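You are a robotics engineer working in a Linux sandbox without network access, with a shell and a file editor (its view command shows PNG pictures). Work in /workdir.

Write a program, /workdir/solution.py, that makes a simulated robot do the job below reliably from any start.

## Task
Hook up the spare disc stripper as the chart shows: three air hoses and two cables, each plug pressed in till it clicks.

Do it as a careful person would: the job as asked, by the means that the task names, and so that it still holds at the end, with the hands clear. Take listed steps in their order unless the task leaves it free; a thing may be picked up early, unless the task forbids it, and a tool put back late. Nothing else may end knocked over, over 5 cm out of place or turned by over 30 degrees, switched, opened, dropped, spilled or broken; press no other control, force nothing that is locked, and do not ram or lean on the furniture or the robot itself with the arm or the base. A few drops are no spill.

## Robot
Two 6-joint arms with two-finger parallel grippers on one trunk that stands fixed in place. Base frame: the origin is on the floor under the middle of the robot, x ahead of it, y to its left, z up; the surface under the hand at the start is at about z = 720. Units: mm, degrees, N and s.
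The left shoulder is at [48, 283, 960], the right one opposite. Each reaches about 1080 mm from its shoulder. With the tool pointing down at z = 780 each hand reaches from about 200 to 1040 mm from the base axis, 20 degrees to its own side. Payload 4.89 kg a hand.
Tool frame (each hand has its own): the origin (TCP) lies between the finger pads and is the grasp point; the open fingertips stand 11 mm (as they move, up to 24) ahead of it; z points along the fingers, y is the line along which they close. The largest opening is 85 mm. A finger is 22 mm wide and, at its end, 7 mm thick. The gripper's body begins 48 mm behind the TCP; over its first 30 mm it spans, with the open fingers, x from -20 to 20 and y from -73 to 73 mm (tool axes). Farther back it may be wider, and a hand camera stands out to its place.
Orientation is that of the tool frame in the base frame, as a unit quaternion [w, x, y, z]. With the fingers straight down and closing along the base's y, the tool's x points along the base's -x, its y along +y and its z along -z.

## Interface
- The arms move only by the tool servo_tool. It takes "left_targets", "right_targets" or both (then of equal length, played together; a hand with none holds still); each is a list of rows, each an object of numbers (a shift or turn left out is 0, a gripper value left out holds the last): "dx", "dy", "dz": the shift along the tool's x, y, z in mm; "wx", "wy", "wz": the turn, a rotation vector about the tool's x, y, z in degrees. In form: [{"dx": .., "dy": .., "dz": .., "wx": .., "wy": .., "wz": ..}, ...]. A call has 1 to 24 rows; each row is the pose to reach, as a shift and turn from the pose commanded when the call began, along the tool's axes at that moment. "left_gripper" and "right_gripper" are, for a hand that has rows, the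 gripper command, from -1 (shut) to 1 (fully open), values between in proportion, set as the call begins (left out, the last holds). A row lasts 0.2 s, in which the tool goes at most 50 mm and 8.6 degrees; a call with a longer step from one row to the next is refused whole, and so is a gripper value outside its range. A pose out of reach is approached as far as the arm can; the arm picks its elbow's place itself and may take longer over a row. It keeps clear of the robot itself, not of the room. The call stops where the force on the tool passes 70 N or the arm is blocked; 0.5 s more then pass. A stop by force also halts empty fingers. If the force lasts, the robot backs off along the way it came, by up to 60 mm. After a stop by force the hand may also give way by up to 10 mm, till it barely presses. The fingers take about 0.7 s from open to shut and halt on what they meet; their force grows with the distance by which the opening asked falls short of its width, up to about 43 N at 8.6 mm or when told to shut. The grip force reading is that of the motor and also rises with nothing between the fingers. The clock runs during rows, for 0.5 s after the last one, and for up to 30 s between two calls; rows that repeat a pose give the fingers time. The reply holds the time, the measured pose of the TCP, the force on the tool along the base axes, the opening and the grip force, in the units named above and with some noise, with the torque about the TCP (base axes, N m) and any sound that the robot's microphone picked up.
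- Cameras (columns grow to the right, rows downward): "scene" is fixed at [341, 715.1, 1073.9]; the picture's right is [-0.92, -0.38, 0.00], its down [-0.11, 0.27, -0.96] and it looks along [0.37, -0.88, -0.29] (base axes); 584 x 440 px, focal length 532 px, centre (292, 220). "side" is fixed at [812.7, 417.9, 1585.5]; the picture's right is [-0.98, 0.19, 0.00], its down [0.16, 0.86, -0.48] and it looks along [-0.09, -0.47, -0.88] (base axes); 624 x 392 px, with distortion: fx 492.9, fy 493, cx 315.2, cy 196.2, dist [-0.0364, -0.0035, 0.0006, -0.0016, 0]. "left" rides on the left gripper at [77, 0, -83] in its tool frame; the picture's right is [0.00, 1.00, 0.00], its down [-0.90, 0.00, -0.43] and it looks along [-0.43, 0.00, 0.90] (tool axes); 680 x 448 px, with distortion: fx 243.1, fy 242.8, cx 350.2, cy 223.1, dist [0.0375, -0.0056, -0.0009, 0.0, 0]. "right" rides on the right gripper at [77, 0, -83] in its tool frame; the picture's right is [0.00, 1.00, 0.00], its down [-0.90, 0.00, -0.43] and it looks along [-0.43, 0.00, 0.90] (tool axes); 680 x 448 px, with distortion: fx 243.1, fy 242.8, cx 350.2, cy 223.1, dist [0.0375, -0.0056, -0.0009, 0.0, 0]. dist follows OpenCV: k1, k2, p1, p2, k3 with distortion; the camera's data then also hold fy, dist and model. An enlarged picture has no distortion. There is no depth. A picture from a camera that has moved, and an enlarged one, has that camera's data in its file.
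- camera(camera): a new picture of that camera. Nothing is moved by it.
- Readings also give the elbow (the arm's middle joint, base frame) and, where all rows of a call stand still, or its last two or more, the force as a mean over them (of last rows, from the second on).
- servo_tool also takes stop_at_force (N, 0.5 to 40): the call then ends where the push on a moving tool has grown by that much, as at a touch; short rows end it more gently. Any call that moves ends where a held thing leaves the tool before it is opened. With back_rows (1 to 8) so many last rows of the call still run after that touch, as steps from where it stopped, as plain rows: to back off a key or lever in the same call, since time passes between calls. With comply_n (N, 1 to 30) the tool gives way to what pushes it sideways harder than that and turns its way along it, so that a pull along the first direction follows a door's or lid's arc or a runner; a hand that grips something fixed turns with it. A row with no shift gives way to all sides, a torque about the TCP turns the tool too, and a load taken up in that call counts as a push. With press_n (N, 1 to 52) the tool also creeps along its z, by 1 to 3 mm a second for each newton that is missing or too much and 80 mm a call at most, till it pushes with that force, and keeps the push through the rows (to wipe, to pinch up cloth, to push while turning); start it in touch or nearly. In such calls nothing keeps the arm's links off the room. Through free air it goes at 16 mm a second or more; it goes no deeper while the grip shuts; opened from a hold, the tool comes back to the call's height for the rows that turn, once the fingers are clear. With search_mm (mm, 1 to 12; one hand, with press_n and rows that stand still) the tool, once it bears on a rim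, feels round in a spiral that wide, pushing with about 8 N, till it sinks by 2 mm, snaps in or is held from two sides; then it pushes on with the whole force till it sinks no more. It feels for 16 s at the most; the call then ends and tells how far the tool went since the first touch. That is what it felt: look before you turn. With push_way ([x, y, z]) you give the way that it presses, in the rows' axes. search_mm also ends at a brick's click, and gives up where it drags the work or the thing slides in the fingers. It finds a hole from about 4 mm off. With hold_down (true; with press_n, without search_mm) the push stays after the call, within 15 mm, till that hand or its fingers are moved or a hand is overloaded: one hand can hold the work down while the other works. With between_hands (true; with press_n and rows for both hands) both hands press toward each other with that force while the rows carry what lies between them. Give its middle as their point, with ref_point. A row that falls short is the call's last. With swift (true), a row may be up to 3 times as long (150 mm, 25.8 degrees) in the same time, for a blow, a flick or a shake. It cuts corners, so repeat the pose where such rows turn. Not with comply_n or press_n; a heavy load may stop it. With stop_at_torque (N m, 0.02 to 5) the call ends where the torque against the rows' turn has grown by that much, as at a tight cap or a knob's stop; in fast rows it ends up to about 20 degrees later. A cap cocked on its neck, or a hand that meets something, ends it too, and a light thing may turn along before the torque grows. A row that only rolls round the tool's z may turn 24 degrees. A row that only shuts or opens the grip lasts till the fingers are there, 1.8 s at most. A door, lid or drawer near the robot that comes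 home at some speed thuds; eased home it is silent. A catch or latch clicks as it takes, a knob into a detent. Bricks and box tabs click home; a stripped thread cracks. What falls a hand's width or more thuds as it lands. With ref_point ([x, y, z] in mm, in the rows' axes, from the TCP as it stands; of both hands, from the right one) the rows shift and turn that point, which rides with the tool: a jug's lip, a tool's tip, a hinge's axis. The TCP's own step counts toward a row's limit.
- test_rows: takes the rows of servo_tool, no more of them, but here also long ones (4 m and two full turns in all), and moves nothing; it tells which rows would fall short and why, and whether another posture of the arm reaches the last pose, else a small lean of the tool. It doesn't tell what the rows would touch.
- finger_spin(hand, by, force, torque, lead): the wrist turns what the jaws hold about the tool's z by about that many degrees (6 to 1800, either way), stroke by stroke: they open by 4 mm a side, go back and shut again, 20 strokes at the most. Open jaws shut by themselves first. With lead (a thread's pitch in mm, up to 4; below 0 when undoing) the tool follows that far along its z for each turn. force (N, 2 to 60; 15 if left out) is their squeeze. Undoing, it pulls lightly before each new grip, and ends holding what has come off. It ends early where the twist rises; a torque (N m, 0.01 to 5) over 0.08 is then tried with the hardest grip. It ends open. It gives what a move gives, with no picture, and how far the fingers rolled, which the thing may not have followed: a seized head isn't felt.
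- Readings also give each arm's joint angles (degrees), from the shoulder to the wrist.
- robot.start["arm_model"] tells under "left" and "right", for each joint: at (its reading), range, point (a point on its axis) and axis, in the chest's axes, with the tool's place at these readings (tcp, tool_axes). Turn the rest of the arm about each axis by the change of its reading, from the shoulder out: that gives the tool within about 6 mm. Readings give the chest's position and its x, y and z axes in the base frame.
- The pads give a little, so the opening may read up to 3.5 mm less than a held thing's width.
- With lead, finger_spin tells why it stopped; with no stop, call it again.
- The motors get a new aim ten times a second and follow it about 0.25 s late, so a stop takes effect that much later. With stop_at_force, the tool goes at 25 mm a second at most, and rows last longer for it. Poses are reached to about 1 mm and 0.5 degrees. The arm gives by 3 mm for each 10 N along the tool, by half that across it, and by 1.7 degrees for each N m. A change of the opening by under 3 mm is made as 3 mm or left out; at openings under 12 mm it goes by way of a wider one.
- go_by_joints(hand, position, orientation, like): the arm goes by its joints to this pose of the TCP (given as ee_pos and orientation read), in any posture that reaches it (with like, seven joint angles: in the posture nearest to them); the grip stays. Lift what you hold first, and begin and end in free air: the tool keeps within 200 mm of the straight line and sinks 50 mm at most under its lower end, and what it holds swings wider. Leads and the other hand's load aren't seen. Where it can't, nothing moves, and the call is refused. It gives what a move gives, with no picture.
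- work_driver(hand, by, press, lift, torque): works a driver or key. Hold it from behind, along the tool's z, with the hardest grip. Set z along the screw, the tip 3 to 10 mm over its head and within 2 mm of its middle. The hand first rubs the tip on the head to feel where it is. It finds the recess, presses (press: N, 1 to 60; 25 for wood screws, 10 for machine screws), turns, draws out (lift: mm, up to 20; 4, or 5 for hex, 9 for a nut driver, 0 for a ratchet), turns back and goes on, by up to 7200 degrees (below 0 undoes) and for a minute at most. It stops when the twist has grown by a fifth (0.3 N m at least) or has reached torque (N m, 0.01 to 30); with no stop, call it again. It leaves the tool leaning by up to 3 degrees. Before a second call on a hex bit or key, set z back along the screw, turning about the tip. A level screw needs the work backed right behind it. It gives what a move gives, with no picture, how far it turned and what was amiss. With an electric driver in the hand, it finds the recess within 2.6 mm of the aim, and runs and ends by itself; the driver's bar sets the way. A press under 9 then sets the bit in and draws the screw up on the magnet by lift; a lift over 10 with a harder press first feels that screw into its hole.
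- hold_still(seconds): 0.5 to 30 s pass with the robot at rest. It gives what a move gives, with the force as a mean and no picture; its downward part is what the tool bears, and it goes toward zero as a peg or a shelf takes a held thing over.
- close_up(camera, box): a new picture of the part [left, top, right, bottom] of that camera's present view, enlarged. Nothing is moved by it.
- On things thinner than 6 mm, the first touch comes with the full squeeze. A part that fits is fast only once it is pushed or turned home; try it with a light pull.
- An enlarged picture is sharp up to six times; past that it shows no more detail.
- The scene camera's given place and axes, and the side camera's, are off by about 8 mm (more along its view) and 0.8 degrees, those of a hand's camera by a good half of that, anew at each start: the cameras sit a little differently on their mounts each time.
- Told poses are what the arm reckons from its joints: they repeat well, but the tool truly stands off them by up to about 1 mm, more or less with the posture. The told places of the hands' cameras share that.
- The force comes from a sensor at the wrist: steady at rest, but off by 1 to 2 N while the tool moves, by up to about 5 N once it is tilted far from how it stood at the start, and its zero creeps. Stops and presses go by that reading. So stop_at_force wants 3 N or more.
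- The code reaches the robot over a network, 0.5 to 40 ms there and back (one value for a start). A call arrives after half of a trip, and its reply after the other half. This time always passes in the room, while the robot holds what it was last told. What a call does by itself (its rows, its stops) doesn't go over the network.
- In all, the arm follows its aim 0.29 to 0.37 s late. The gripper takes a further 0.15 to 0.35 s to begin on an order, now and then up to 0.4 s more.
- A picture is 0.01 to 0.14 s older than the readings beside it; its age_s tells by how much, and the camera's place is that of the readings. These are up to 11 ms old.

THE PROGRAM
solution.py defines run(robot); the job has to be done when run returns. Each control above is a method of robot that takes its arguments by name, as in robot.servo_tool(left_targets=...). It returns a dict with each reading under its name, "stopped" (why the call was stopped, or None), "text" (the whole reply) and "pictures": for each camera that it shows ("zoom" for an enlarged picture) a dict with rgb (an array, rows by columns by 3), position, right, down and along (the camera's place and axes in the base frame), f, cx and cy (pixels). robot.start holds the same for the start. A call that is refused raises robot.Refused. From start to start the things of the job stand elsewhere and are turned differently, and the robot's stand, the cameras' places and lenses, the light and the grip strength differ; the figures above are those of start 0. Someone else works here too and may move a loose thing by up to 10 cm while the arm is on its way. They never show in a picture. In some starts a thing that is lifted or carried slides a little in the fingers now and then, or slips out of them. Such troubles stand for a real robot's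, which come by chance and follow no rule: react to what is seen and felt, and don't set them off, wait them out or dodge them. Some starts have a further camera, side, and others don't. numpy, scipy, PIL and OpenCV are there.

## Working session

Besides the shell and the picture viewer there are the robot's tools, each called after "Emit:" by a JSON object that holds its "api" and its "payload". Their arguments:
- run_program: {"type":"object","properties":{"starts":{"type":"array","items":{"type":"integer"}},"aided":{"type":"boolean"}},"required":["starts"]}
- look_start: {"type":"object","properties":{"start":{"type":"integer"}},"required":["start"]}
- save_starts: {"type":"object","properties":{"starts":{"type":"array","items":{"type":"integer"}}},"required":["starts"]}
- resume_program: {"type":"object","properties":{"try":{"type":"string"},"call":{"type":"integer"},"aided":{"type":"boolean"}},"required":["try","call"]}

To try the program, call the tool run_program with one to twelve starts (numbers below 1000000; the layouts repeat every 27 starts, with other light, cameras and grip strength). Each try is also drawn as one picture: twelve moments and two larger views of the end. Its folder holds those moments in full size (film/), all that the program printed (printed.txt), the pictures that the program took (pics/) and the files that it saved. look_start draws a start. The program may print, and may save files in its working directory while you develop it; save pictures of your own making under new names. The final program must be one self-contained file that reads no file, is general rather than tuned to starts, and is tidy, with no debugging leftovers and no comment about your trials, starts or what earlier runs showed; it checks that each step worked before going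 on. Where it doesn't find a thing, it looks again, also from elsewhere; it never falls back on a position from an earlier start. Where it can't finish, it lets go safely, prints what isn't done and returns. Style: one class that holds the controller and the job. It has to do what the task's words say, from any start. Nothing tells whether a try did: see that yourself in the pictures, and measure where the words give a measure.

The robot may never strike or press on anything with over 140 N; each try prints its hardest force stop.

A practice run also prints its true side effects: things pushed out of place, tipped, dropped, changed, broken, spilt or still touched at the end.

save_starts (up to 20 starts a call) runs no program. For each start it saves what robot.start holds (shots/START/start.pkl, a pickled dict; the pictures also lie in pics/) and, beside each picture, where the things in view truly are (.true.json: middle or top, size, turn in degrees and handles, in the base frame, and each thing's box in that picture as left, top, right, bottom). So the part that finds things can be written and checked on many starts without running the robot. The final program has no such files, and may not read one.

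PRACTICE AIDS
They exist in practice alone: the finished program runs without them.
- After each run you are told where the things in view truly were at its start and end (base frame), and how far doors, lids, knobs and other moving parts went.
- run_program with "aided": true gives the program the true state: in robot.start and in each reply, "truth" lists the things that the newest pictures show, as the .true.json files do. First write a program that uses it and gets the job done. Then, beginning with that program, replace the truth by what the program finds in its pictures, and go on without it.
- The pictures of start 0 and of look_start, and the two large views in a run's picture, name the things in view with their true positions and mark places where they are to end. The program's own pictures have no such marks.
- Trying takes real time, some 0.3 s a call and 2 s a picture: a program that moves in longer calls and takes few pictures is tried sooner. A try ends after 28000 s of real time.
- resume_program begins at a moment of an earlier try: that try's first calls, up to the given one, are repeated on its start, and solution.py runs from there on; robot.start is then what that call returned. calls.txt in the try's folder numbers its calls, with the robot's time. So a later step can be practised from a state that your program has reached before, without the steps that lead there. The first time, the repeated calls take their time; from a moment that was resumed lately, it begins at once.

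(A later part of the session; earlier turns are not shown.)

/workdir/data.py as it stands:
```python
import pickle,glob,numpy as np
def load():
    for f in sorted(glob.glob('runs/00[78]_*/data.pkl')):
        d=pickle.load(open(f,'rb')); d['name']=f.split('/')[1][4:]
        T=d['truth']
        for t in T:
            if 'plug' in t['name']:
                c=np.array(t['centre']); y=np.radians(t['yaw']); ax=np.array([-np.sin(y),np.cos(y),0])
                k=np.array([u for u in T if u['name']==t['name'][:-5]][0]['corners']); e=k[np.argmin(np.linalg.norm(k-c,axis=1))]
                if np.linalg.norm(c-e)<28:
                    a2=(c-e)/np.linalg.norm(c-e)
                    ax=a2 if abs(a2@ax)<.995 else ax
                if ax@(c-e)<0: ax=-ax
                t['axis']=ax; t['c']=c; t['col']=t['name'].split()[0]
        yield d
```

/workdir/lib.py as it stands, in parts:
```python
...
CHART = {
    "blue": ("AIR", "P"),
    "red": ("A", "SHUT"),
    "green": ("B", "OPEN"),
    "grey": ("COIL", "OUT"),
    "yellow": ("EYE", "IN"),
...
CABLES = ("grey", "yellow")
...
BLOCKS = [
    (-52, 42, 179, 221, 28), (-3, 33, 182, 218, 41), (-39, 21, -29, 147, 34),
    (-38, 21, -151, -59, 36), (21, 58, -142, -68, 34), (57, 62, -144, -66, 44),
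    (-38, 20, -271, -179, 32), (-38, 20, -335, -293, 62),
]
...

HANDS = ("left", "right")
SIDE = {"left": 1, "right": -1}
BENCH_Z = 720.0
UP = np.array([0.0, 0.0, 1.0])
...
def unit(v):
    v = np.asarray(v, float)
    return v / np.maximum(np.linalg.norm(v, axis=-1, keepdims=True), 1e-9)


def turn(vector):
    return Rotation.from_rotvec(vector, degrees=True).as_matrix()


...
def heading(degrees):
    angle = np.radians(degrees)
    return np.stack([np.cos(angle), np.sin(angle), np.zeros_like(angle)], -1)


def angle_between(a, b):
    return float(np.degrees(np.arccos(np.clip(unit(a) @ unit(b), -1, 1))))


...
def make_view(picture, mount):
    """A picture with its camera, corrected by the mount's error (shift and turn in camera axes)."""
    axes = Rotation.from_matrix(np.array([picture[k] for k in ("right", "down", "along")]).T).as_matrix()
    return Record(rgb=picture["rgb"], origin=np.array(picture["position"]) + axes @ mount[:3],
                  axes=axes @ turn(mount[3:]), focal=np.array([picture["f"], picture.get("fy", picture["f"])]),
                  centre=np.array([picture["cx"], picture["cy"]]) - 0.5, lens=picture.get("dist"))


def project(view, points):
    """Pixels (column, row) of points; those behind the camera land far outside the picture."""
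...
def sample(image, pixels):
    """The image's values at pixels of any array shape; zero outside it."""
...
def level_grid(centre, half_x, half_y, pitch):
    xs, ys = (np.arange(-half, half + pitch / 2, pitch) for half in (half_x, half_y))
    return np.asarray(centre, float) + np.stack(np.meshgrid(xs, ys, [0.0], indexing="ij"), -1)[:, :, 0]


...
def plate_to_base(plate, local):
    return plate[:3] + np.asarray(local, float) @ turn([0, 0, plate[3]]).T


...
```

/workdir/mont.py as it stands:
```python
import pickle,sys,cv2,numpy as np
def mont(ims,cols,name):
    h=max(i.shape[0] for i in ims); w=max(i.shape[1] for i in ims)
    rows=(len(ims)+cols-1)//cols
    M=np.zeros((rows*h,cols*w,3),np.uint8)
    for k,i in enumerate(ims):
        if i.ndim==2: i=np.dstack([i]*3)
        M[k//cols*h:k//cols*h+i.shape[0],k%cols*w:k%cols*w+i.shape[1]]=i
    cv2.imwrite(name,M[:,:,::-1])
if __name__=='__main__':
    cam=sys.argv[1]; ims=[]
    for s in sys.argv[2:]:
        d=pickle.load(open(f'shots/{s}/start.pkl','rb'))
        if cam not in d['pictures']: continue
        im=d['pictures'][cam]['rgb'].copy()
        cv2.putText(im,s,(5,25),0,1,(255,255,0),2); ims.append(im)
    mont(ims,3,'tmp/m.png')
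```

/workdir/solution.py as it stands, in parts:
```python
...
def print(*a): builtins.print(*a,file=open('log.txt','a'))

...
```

View /workdir/tmp/m1.png

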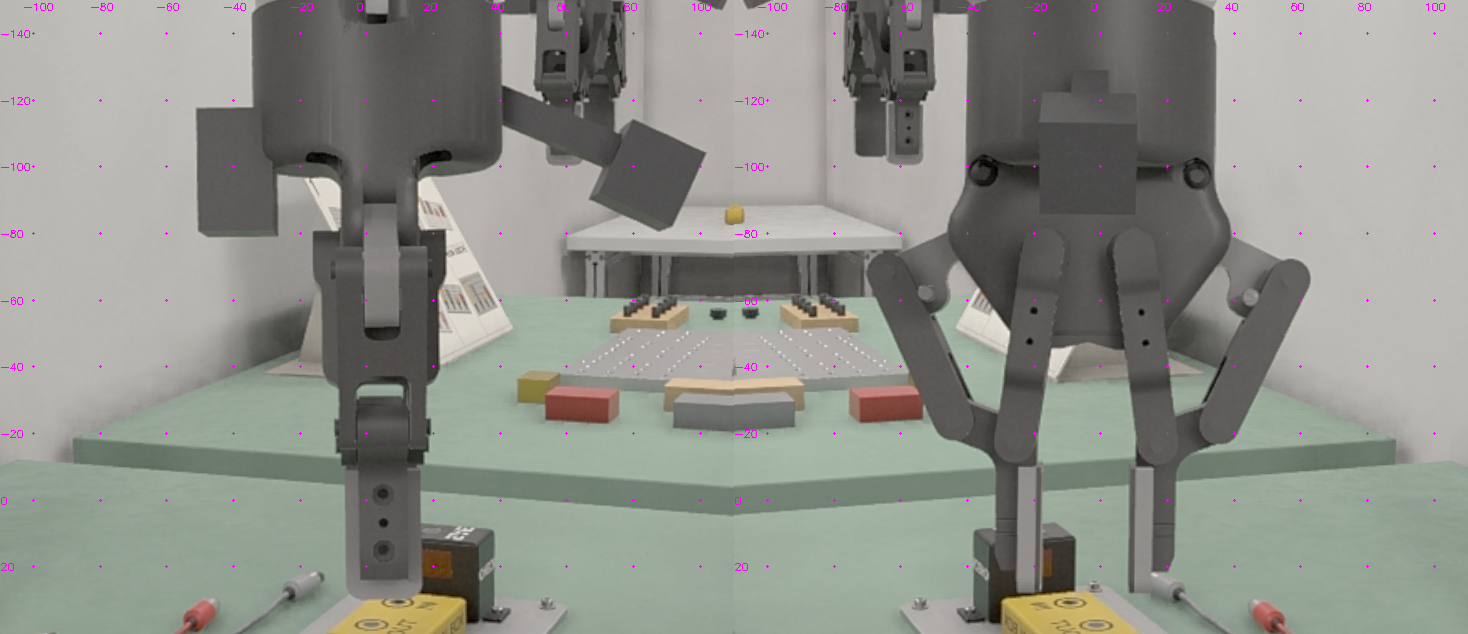

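View /workdir/tmp/m.png

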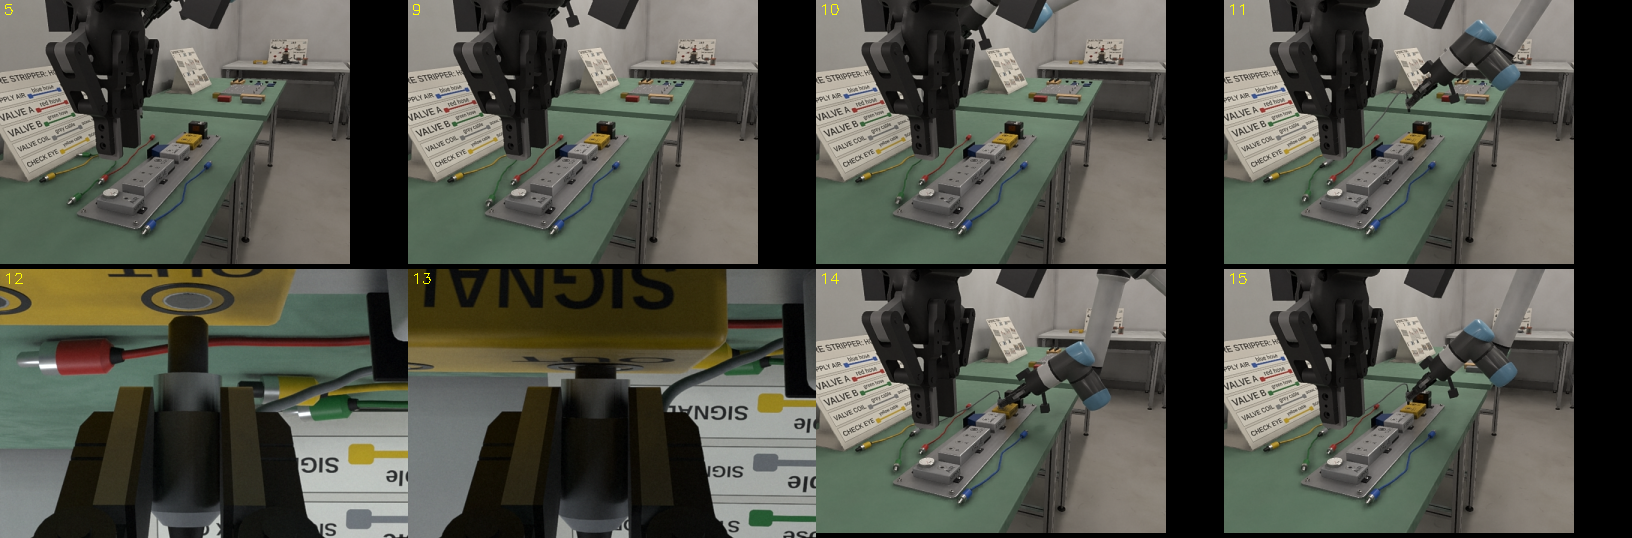

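```bash
cd /workdir; python3 - <<'E'
s=open('src/a_head.py').read()
s=s.replace('''HANDS = (''','''CHART_HALF_WIDTH = 210
CHART_SLOPE = np.array([0.574, 0.0, 0.819])

# A plug's radius along its axis, from the lead's end to the collar; its pin runs on to PIN_TIP.
PLUG_PROFILE = [(-27, 2.9), (-22.01, 3.9), (-22, 5.0), (-19, 7.8), (1, 7.8), (1.01, 7.5), (9, 7.5)]
PIN_TIP, PIN_LENGTH, BODY_MIDDLE, BODY_RADIUS = 22.0, 13.0, -9.0, 7.9

HANDS = (''')
open('src/a_head.py','w').write(s)
E
cat > src/c_plug.py <<'E'
# ---------------------------------------------------------------- colours

def ramp(value, zero, one):
    return np.clip((value - zero) / (one - zero), 0, 1)


def add_colours(view, white):
    """Give a view its brightness and, for each colour of the job, a map from 0 to 1."""
    rgb = cv2.GaussianBlur(view.rgb.astype(np.float32) / white.astype(np.float32), (0, 0), 0.6)
    view.logs = np.log(rgb + 4)
    red, blue = view.logs[..., 0] - view.logs[..., 1], view.logs[..., 2] - view.logs[..., 1]
    view.light = rgb.max(2)
    view.maps = {
        "red": ramp(red, 0.25, 0.55) * ramp(blue, -0.7, -0.4),
        "blue": ramp(blue, 0.17, 0.38),
        "yellow": ramp(blue, -0.35, -0.7) * ramp(red, -0.15, 0.0) * ramp(red, 0.6, 0.4),
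        "green": ramp(red, -0.3, -0.48) * ramp(blue, -0.22, -0.36),
        "grey": ramp(np.hypot(red + 0.02, blue), 0.18, 0.09),
        "bench": ramp(np.hypot(red + 0.23, blue + 0.16), 0.17, 0.12),
    }
    return view


def in_sight(view, points):
    return sample(view.open, project(view, points)) > 0.5


def find_chart(views, plate):
    """The middle and yaw of the chart's lower edge, as a pose (x, y, z, yaw), or None."""
    along = np.linspace(-1, 1, 29) * (CHART_HALF_WIDTH - 6)
    ends = np.array([-1, 1]).repeat(3) * (CHART_HALF_WIDTH + np.tile([8, 16, 24], 2))
    card = np.outer(along, [0, 1, 0]) + 6 * CHART_SLOPE
    bench = np.r_[np.outer(along, [0, 1, 0]) - [6, 0, 0], np.outer(ends, [0, 1, 0]) + 3 * CHART_SLOPE]
    middles = plate_to_base(plate, level_grid([290, -50, 0], 140, 400, 4)[:, ::2]).reshape(-1, 3)
    best, pose = 0.5, None
    for yaw in plate[3] + np.arange(-24, 25, 1.5):
        shares = []
        for points, colour in ((card, "grey"), (bench, "bench")):
            places = middles[:, None] + points @ turn([0, 0, yaw]).T
            pixels = [project(view, places) for view in views]
            seen = [sample(view.open, p) for view, p in zip(views, pixels)]
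            match = sum(s * sample(view.maps[colour], p) for view, p, s in zip(views, pixels, seen))
            shares.append(((match + 0.05) / (sum(seen) + 0.1)).mean(1))
        score = shares[0] * shares[1]
        if score.max() > best:
            best, pose = score.max(), np.r_[middles[score.argmax()], yaw]
    return pose


# ---------------------------------------------------------------- finding plugs

def plug_likeness(view, colour, centres, axes):
    """How well one picture agrees with a plug at each of these poses, up to about 1."""
    sides = unit(np.cross(axes, centres - view.origin))

    def read(image, stations, offsets=(0,)):
        s, t = np.array(list(itertools.product(stations, offsets)), float).T[..., None]
        return sample(image, project(view, centres[:, None] + s * axes[:, None] + t * sides[:, None]))

    own = view.maps[colour]
    body_light = read(view.light, (-16, -9, -2)).min(1, keepdims=True) + 1

    def darkness(stations, offsets=(0,)):
        return ramp(read(view.light, stations, offsets) / body_light, 0.75, 0.4).mean(1)

    body = read(own, (-19, -14, -9, -5, -1), (-5, 0, 5)).mean(1)
    beside = read(own, (-16, -9, -2), (-11, 11)).mean(1)
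    collar = read(view.maps["grey"], (4, 7), (-2, 2)).mean(1)
    lead = read(own, (-31, -34)).mean(1)
    boot = darkness((-24.5,))
    if colour == "grey":
        boot *= 1 - 0.5 * darkness((-24.5,), (-8, 8))
        pin = darkness((12, 16, 19), (-2, 2)) * (1 - 0.5 * darkness((13, 18), (-9, 9)) - 0.3 * darkness((5, 27)))
        return 0.2 * body + 0.15 * body * (1 - beside) + 0.35 * pin + 0.2 * boot + 0.05 * collar + 0.05 * lead
    pin = darkness((12, 16, 19)) if colour in CABLES else read(view.maps["grey"], (12, 16, 19)).mean(1)
    return body * (0.3 + 0.25 * (1 - beside) + 0.15 * pin + 0.1 * boot + 0.12 * collar + 0.08 * lead)


def sphere_directions(count):
    height = 1 - 2 * (np.arange(count) + 0.5) / count
    return heading(137.508 * np.arange(count)) * np.sqrt(1 - height ** 2)[:, None] + height[:, None] * UP


def best_likeness(views, colour, centres, axes, spread=3.0):
    """The plug that fits the pictures best, starting from these guesses."""
    random = np.random.default_rng(0)
    for stage in range(9):
        scores = np.mean([plug_likeness(view, colour, centres, axes) for view in views], 0)
        lowest = centres[:, 2] + np.minimum(-19 * axes[:, 2], 9 * axes[:, 2]) - BODY_RADIUS - BENCH_Z
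        scores -= 0.03 * np.maximum(-lowest - 1, 0) + 0.0005 * abs(lowest) + 0.03 * abs(axes[:, 2])
        top = np.argsort(-scores)[:12]
        best = Record(colour=colour, centre=centres[top[0]], axis=axes[top[0]], likeness=scores[top[0]])
        parents = np.resize(top, 180)
        noise = random.normal(size=(2, 180, 3)) * 0.8 ** stage
        noise[:, :len(top)] = 0
        axes, centres = unit(axes[parents] + 0.15 * noise[1]), centres[parents] + spread * noise[0]
    return best


def plug_guesses(views, colour, plate, allowed):
    """Likely plugs of one colour in the wide pictures, the likeliest first."""
    floor = plate_to_base(plate, level_grid([90, -50, BODY_RADIUS], 300, 620, 4))
    space = floor[:, :, None] + np.arange(0, 80, 6.0)[:, None] * UP
    pixels = [project(view, space) for view in views]
    seen = [sample(view.open, p) for view, p in zip(views, pixels)]
    free = allowed(space)

    def bodies(view):
        own = view.maps[colour]
        return cv2.GaussianBlur(own, (0, 0), 2.5) - 0.8 * cv2.GaussianBlur(own, (0, 0), 12)

    def pins(view):
        light = cv2.GaussianBlur(view.light, (0, 0), 1.2)
        return 1 - light / (cv2.morphologyEx(light, cv2.MORPH_CLOSE, np.ones((15, 15))) + 8)

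    guesses, directions = [], sphere_directions(260)
    for feature, station, count in [(bodies, BODY_MIDDLE, 14)] + [(pins, 15.5, 50)] * (colour in CABLES):
        votes = sum(s * sample(feature(view), p) for view, p, s in zip(views, pixels, seen))
        votes = free * votes / (sum(seen) + 0.3) - 0.0005 * (space[..., 2] - BENCH_Z)
        peaks = (votes == ndimage.maximum_filter(votes, 5)) & (votes > 0.15)
        for anchor in space[peaks][np.argsort(-votes[peaks])[:count]]:
            clear = [view for view in views if in_sight(view, anchor) and not behind_block(view, anchor, plate)]
            if clear:
                guess = best_likeness(clear, colour, anchor - station * directions, directions)
                guess.likeness -= 0.1 / len(clear)
                guesses.append(guess)
    return sorted(guesses, key=lambda guess: -guess.likeness)


def base_to_plate(plate, points):
    return (np.asarray(points) - plate[:3]) @ turn([0, 0, plate[3]])


def box_distance(local, boxes):
    """Distance of local points from the nearest of these boxes; below zero inside one."""
    nearest = np.full(local.shape[:-1], np.inf)
    for x0, x1, y0, y1, top in boxes:
        x, y = np.maximum(x0 - local[..., 0], local[..., 0] - x1), np.maximum(y0 - local[..., 1], local[..., 1] - y1)
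        nearest = np.minimum(nearest, np.maximum(np.maximum(x, y), local[..., 2] - top))
    return nearest


def behind_block(view, point, plate):
    ray = point + np.arange(6, 120, 3.0)[:, None] * unit(view.origin - point)
    return box_distance(base_to_plate(plate, ray), BLOCKS).min() < 0


def plug_profile(colour):
    pin = 4.3 if colour in CABLES else 3.5
    return np.array(PLUG_PROFILE + [(9.01, pin), (PIN_TIP - 1.5, pin), (PIN_TIP, pin - 1.5)]).T


def plug_outline(view, plug):
    """Points on the plug's visible edges, and the direction across the edge at each."""
    stations, radii = plug_profile(plug.colour)
    side = unit(np.cross(plug.axis, plug.centre - view.origin))
    front = np.cross(plug.axis, side)
    distance = (view.origin - plug.centre) @ front
    points, tangents = [], []
    for station in (-25.5, -23.5, -20.5, -18, -15, -12, -9, -6, -3, -0.5, 3, 7, 11, 14, 17, 19.5):
        radius, next_radius = np.interp([station, station + 0.1], stations, radii)
        for sign in (-1, 1):
            points.append(station * plug.axis + radius * unit(sign * side + radius / distance * front))
            tangents.append(0.1 * plug.axis + (next_radius - radius) * sign * side)
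    eye = (view.origin - plug.centre) @ plug.axis
    rims = [(-27, 2.9 if eye > -27 else 2.0, (-25, 25)), (-22, 5.0 if eye > -22 else 3.9, (-35, -12, 12, 35)),
            (1, 7.7, np.linspace(-64, 64, 9)), (9, 7.5, np.linspace(-56, 56, 7)),
            (PIN_TIP, radii[-1], np.array([-35, 0, 35]) + 180 * (eye > PIN_TIP))]
    for station, radius, angles in rims:
        for cos, sin, _ in heading(np.array(angles, float)):
            points.append(station * plug.axis + radius * (cos * front + sin * side))
            tangents.append(cos * side - sin * front)
    points = np.array(points)
    rays = unit(view.origin - plug.centre - points)
    passed = points[:, None] + np.arange(1, 40.0)[:, None] * rays[:, None]
    depth = (np.interp(passed @ plug.axis, stations, radii, 0, 0)
             - np.linalg.norm(np.cross(passed, plug.axis), axis=-1))
    visible = (depth.max(1) < 0.35) & in_sight(view, plug.centre + points)
    return plug.centre + points[visible], unit(np.cross(tangents, rays))[visible]


def edge_strengths(view, points, normals, offsets, blur):
    """Contrast across the edge at these offsets from each point, in brightness and in hue."""
    logs = sample(view.logs, project(view, points[:, None] + offsets[:, None] * normals[:, None]))
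    width = blur / (offsets[1] - offsets[0])
    slopes = ndimage.gaussian_filter1d(logs, width, axis=1, order=1, mode="nearest") * 2.5 * width
    light = slopes.mean(2, keepdims=True)
    return np.sqrt(light[..., 0] ** 2 + 4 * ((slopes - light) ** 2).sum(2))


def fit_plug(views, guess, level=None, plane=None):
    """Fit a plug's outline to enlarged pictures; its support is the share of the outline that is seen.

    With level, it lies flat at that height; with plane (point, normal), its axis stays near that plane.
    """
    plug = Record(colour=guess.colour, centre=guess.centre, axis=guess.axis, support=0.0)
    random = np.random.default_rng(0)
    for reach, blur in ((4.5, 0.5), (2.0, 0.3), (1.0, 0.18), (1.0, 0.18)):
        offsets = np.linspace(-reach, reach, 61)
        swings = np.linalg.svd(plug.axis[None])[2][1:]
        rows, strengths = [], []
        for view in views:
            points, normals = plug_outline(view, plug)
            if len(points):
                rows.append(np.c_[normals, np.cross(points - plug.centre, normals) @ swings.T])
                strengths.append(edge_strengths(view, points, normals, offsets, blur))
        if sum(map(len, rows)) < 20:
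            return plug
        rows, strengths = np.concatenate(rows), np.concatenate(strengths)
        if reach > 1:
            shares = strengths / (strengths + 0.4 * strengths.max(1, keepdims=True) + 0.1)
            scale = reach * np.array([0.4, 0.4, 0.4, 0.025, 0.025])
            elite = np.zeros((1, 5))
            for stage in range(10):
                tries = np.r_[elite, np.resize(elite, (400, 5)) + random.normal(size=(400, 5)) * scale * 0.75 ** stage]
                index = np.clip(np.rint((tries @ rows.T / reach + 1) * 30), 0, 60).astype(int)
                scores = shares[np.arange(len(rows)), index].mean(1) - 0.001 * ((tries / scale) ** 2).sum(1)
                elite = tries[np.argsort(-scores)[:20]]
            change = elite[0]
        else:
            peak = (strengths * np.exp(-(offsets / 1.2) ** 2)).argmax(1)
            misses, contrast = offsets[peak], strengths[np.arange(len(rows)), peak]
            ties = [(np.diag([0.25, 0.25, 0.25, 6, 6]), np.zeros(5))]
            for tie, stiffness in ((None if level is None else (level * UP, UP), 10), (plane, 2)):
                if tie is not None:
                    point, normal = tie
                    ties.append((stiffness * np.array([np.r_[normal, 0, 0], np.r_[0, 0, 0, 40 * np.cross(swings, plug.axis) @ normal]]),
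                                 stiffness * np.array([(point - plug.centre) @ normal, -40 * plug.axis @ normal])))
            change = np.zeros(5)
            for tolerance in (0.5, 0.3, 0.2, 0.15, 0.15):
                weights = ramp(contrast, 0.03, 0.4) / (1 + ((misses - rows @ change) / tolerance) ** 2) / 0.1
                change = np.linalg.lstsq(np.vstack([rows * weights[:, None]] + [a for a, _ in ties]),
                                         np.concatenate([misses * weights] + [b for _, b in ties]), rcond=None)[0]
            plug.support = np.mean((abs(misses - rows @ change) < 0.3) & (contrast > 0.12))
        plug.centre = plug.centre + change[:3]
        plug.axis = turn(np.degrees(change[3:] @ swings)) @ plug.axis
    return plug


def measure_plug(views, guess):
    """The plug near a guess, from enlarged pictures; one that nearly lies on the bench is laid on it."""
    start = best_likeness(views[-1:], guess.colour, guess.centre[None], guess.axis[None], spread=2.0)
    sight = unit(start.centre - views[-1].origin)
    start.centre = start.centre + sight * ((guess.centre - start.centre) @ sight)
    plug = max((fit_plug(views, first) for first in (guess, start)), key=lambda fit: fit.support)
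    level = BENCH_Z + BODY_RADIUS
    plug.flat = False
    if plug.centre[2] < level + 8 and abs(plug.axis[2]) < 0.25:
        lying = fit_plug(views, plug, level=level)
        lying.flat = True
        if lying.support > plug.support + 0.03 or (plug.centre[2] < level + 2.5 and abs(plug.axis[2]) < 0.08):
            plug = lying
    plug.likeness = plug_likeness(views[-1], plug.colour, plug.centre[None], plug.axis[None])[0]
    plug.views = views
    return plug


# ---------------------------------------------------------------- the hand's shape

def hand_boxes(opening):
    """The hand as boxes (x from, x to, y from, y to, z from, z to) in the tool frame, pads first."""
    half = opening / 2
    tip = np.sqrt(57 ** 2 - (half - 6) ** 2) - 33
    finger = [(11, half, half + 7, tip - 38, tip), (8, half + 7, half + 13, tip - 38, tip - 6),
              (14, half, half + 16, tip - 55, tip - 38), (14, half + 16, half + 30, tip - 58, tip - 43),
              (17, half / 2 + 4, half / 2 + 48, -56, tip - 58), (19, 0, 60 + half / 4, -82, -56)]
    boxes = [(-x, x, sign * y0, sign * y1, z0, z1) for x, y0, y1, z0, z1 in finger for sign in (-1, 1)]
    return boxes + [(-16, 16, -25, 25, -100, -48), (-34, 34, -36, 36, -150, -100),
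                    (-56, -30, -14, 14, -122, -81), (62, 97, -13, 13, -117, -84)]


def open_field(view, pose, opening):
    """The part of a hand camera's picture that its own fingers leave free."""
    field = np.zeros(view.rgb.shape[:2], np.float32)
    field[2:-2, 2:-2] = 1
    for box in hand_boxes(opening)[:-3]:
        corners = np.array(list(itertools.product(box[:2], box[2:4], box[4:])))
        pixels = np.clip(project(view, pose[0] + corners @ pose[1].T), -20000, 20000)
        cv2.fillConvexPoly(field, cv2.convexHull(pixels.astype(np.int32)), 0)
    return field


E
cat src/a_head.py src/b_geom.py src/c_plug.py > lib.py; cat > t4.py <<'E'
from lib import *
from data import load
from mont import mont
import time
np.set_printoptions(suppress=True,precision=2,linewidth=200)
E=[]
for d in load():
    plate=d['plate']; W={}
    for h in HANDS:
        v=make_view([p for p in d['pics'] if p['hand']==h][0],d['mounts'][h])
        c=sample(v.rgb,project(v,plate_to_base(plate,level_grid([-68,-50,4],8,250,4)))).reshape(-1,3).astype(float); c=c[(c.min(1)>20)&(c.max(1)<240)]
        W[h]=np.median(c/c.mean(1,keepdims=True),0)
    def V(p):
        v=add_colours(make_view(p,d['mounts'][p['hand']]),W[p['hand']]); v.open=open_field(v,p['tool'],85); return v
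    views=[V(p) for p in d['pics'] if p['tag'] in('front','back')]
    t=time.time(); ch=find_chart(views[2:],plate); print(d['name'],'chart',ch,round(time.time()-t,1))
    def allowed(X):
        l=base_to_plate(ch,X); return (box_distance(base_to_plate(plate,X),BLOCKS)>3)&~((abs(l[...,1])<215)&(l[...,0]*.819-l[...,2]*.574>-3))
    for col in CHART:
        t=time.time(); G=plug_guesses(views,col,plate,allowed); T=[t for t in d['truth'] if t.get('col')==col]
        out=[];kept=[]
        for g in G:
            if any(np.linalg.norm(g.centre-k.centre)<20 for k in kept): continue
            kept.append(g); tt=min(T,key=lambda t:np.linalg.norm(t['c']-g.centre)); e=np.linalg.norm(tt['c']-g.centre)
            if len(kept)>4: break
            o=f"{g.likeness:.2f}"+(f"(e{e:.0f},a{angle_between(g.axis,tt['axis']):.0f}" if e<30 else "(X")
            z=[p for p in d['pics'][12:] if d['truth'][p['tag']] is tt]
            if z and e<30 and len(kept)<3:
                v=V(z[0]); f=fit_plug([v],g); m=measure_plug([v],g)
                o+=f" {m.support:.2f} L{m.likeness:.2f} {'F' if m.flat else 'n'} e{np.linalg.norm(m.centre-tt['c']):.1f} a{angle_between(m.axis,tt['axis']):.0f}"
                if tt['c'][2]==728: E.append(np.r_[f.centre-tt['c'],np.degrees(f.axis[2])])
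            out.append(o+')')
        print('  ',col[:4],*out)
print(np.percentile(E,[5,25,50,75,95],axis=0))
E
time python3 t4.py
```

```text
start1 chart [ 983.93 -188.21  720.32   -3.02] 2.2
   blue 0.92(e5,a2) 0.90(e1,a1) 0.86(X) 0.70(X)
   red 0.94(e2,a1 0.86 L1.00 F e0.2 a0) 0.87(X) 0.86(e3,a8) 0.44(X)
   gree 0.92(e3,a2 0.76 L0.95 n e6.3 a5) 0.90(e3,a2 0.84 L0.93 F e0.3 a0) 0.45(e27,a164) 0.38(X)
   grey 0.84(e4,a3 0.88 L0.97 F e0.6 a2) 0.83(e3,a5 0.71 L0.86 F e0.6 a5) 0.69(X) 0.68(X)
   yell 0.89(e6,a7 0.91 L0.99 F e0.3 a1) 0.86(e4,a5 0.86 L1.00 F e0.4 a2) 0.69(X) 0.67(X)
start13 chart [ 951.81 -114.02  720.24    1.49] 1.9
   blue 0.92(e5,a2) 0.90(e1,a2) 0.87(X) 0.71(X)
   red 0.93(e2,a2 0.89 L1.00 F e0.6 a0) 0.92(e3,a5 0.84 L1.00 F e0.3 a5) 0.40(X) 0.40(X)
   gree 0.90(e4,a6 0.88 L1.00 F e0.8 a2) 0.86(e1,a5 0.77 L1.00 F e0.5 a2) 0.39(X) 0.39(e26,a163)
   grey 0.80(e2,a2 0.91 L0.91 F e0.9 a0) 0.72(X) 0.72(X) 0.70(e12,a176)
   yell 0.92(e4,a4 0.86 L1.00 F e1.1 a1) 0.91(e4,a8 0.95 L1.00 F e0.5 a1) 0.68(X) 0.67(X)
start16 chart [955.63  38.37 720.13  -1.45] 2.0
   blue 0.93(e4,a1) 0.90(e2,a0) 0.70(X) 0.69(X)
   red 0.92(e2,a1 0.78 L0.96 F e0.6 a1) 0.91(e3,a4 0.82 L0.99 F e0.4 a0) 0.88(e25,a2) 0.39(X)
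   gree 0.90(e3,a5 0.65 L0.94 F e0.8 a1) 0.72(e2,a6 0.82 L0.88 n e5.1 a1) 0.39(X) 0.38(X)
   grey 0.86(e2,a4 0.93 L0.95 F e1.1 a1) 0.84(e2,a3 0.70 L0.97 F e0.5 a0) 0.71(X) 0.68(X)
   yell 0.89(e5,a5 0.86 L0.98 F e0.4 a1) 0.68(X) 0.66(X) 0.65(X)
start0 chart [983.76 -42.67 720.63   1.49] 2.0
   blue 0.93(e6,a2) 0.90(e2,a1) 0.80(X) 0.71(X)
   red 0.93(e3,a7 0.86 L1.00 F e0.4 a2) 0.90(e1,a2 0.77 L1.00 F e0.4 a0) 0.39(X) 0.39(X)
   gree 0.89(e3,a5 0.84 L1.00 F e0.9 a0) 0.86(e1,a1 0.67 L1.00 F e0.4 a0) 0.42(X) 0.36(X)
   grey 0.87(e2,a1 0.84 L0.89 F e1.0 a0) 0.85(X) 0.78(e4,a4) 0.73(X)
   yell 0.91(e6,a6 0.82 L1.00 F e1.2 a0) 0.90(e5,a3 0.88 L1.00 n e2.9 a2) 0.77(X) 0.67(X)
start12 chart [1004.23   65.34  720.3    -2.95] 2.1
   blue 0.93(e4,a5) 0.90(e2,a1) 0.70(X) 0.69(X)
   red 0.93(e4,a3 0.00 L0.00 n e3.8 a3) 0.87(e2,a2 0.91 L1.00 F e0.9 a0) 0.43(e28,a11) 0.43(X)
   gree 0.94(e2,a4 0.84 L1.00 F e0.9 a1) 0.72(e3,a5 0.86 L1.00 F e1.1 a4) 0.42(X) 0.25(X)
   grey 0.86(e1,a1 0.91 L0.94 F e1.1 a1) 0.78(e3,a4 0.84 L0.98 F e0.8 a5) 0.74(X) 0.73(X)
   yell 0.90(e5,a6 0.89 L0.77 F e0.6 a1) 0.87(e3,a3 0.84 L1.00 F e0.3 a2) 0.74(X) 0.68(e18,a159)
start14 chart [975.73 -64.25 720.15   1.46] 2.0
   blue 0.92(e6,a1) 0.90(e1,a1) 0.85(X) 0.71(X)
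   red 0.93(e3,a2 0.86 L1.00 F e0.6 a0) 0.91(e3,a0 0.88 L1.00 F e0.5 a0) 0.47(X) 0.40(X)
   gree 0.89(e2,a6 0.91 L1.00 F e0.3 a0) 0.79(e1,a1 0.82 L1.00 F e0.6 a0) 0.39(X) 0.35(X)
   grey 0.81(e2,a1 0.96 L0.87 F e0.9 a0) 0.78(e1,a2 0.98 L0.89 F e0.5 a1) 0.74(X) 0.72(X)
   yell 0.91(e4,a4 0.91 L1.00 F e0.6 a2) 0.91(e5,a12 0.95 L0.89 F e1.0 a1) 0.69(X) 0.66(X)
start19 chart [956.65  86.93 720.44  -0.09] 1.9
   blue 0.89(e1,a2) 0.79(e1,a5) 0.71(X) 0.71(X)
   red 0.93(e3,a4 0.82 L1.00 F e1.0 a1) 0.73(e2,a1 0.75 L0.92 F e0.7 a0) 0.43(X) 0.40(X)
   gree 0.92(e2,a2 0.79 L1.00 F e1.1 a0) 0.92(e3,a3 0.88 L1.00 F e0.9 a1) 0.45(e23,a17) 0.38(X)
   grey 0.83(e2,a4 0.89 L0.93 F e0.6 a0) 0.82(e3,a1 0.71 L0.88 F e0.8 a2) 0.74(X) 0.73(X)
   yell 0.94(e4,a7 0.93 L1.00 n e1.6 a4) 0.92(e5,a3 0.91 L1.00 n e3.5 a1) 0.71(X) 0.70(X)
start2 chart [1000.38   15.43  720.28    2.94] 2.0
   blue 0.91(e4,a2) 0.90(e1,a2) 0.87(X) 0.71(X)
   red 0.94(e4,a1 0.74 L1.00 F e0.2 a1) 0.92(e1,a1 0.91 L1.00 F e1.2 a1) 0.60(e29,a153) 0.39(X)
   gree 0.88(e2,a3 0.86 L0.97 F e0.8 a0) 0.82(e3,a2 0.74 L1.00 F e0.8 a1) 0.45(X) 0.42(X)
   grey 0.77(e4,a2 0.91 L0.78 F e0.9 a1) 0.73(X) 0.71(X) 0.71(X)
   yell 0.91(e4,a5 0.98 L0.93 F e0.4 a1) 0.85(e6,a10 0.91 L1.00 F e0.9 a2) 0.70(X) 0.69(X)
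start20 chart [1003.89  -76.14  720.28    4.43] 1.9
   blue 0.93(e5,a1) 0.90(e1,a1) 0.85(X) 0.72(X)
   red 0.94(e2,a1 0.77 L1.00 F e1.3 a1) 0.92(e3,a6 0.81 L1.00 F e0.6 a0) 0.86(X) 0.84(X)
   gree 0.90(e3,a3 0.82 L0.94 F e0.9 a1) 0.79(e3,a6 0.96 L0.92 n e15.8 a6) 0.42(X) 0.36(X)
   grey 0.80(e3,a2 0.96 L0.93 F e0.6 a1) 0.77(e8,a176 0.40 L0.73 n e13.5 a168) 0.73(X) 0.70(X)
   yell 0.92(e6,a13 0.95 L0.95 F e0.9 a5) 0.92(e3,a4 0.88 L1.00 F e0.2 a2) 0.69(X) 0.67(X)
start9 chart [1016.06   32.95  720.74   -0.03] 2.1
   blue 0.93(e5,a2) 0.90(e1,a1) 0.81(X) 0.72(X)
   red 0.91(e4,a3 0.95 L1.00 F e0.3 a0) 0.87(e1,a2 0.79 L1.00 F e1.0 a0) 0.43(e30,a170) 0.42(X)
   gree 0.88(e3,a1 0.67 L0.94 F e1.1 a1) 0.82(e4,a7 0.91 L0.85 n e5.0 a2) 0.49(X) 0.43(X)
   grey 0.87(e3,a1 0.89 L1.00 F e0.4 a1) 0.78(e4,a0 0.86 L0.94 n e3.5 a1) 0.73(X) 0.72(X)
   yell 0.89(e2,a1 0.81 L1.00 F e0.6 a0) 0.88(e5,a5 0.67 L1.00 F e0.7 a2) 0.70(X) 0.66(X)
[[-1.1  -0.95 -5.88 -3.69]
 [-0.49 -0.26 -2.38 -1.29]
 [ 0.04  0.13 -0.92  0.34]
 [ 0.52  0.63  0.43  1.08]
 [ 1.22  2.7   2.2   2.64]]
real	1m19.150s
user	1m19.071s
sys	0m3.190s
```

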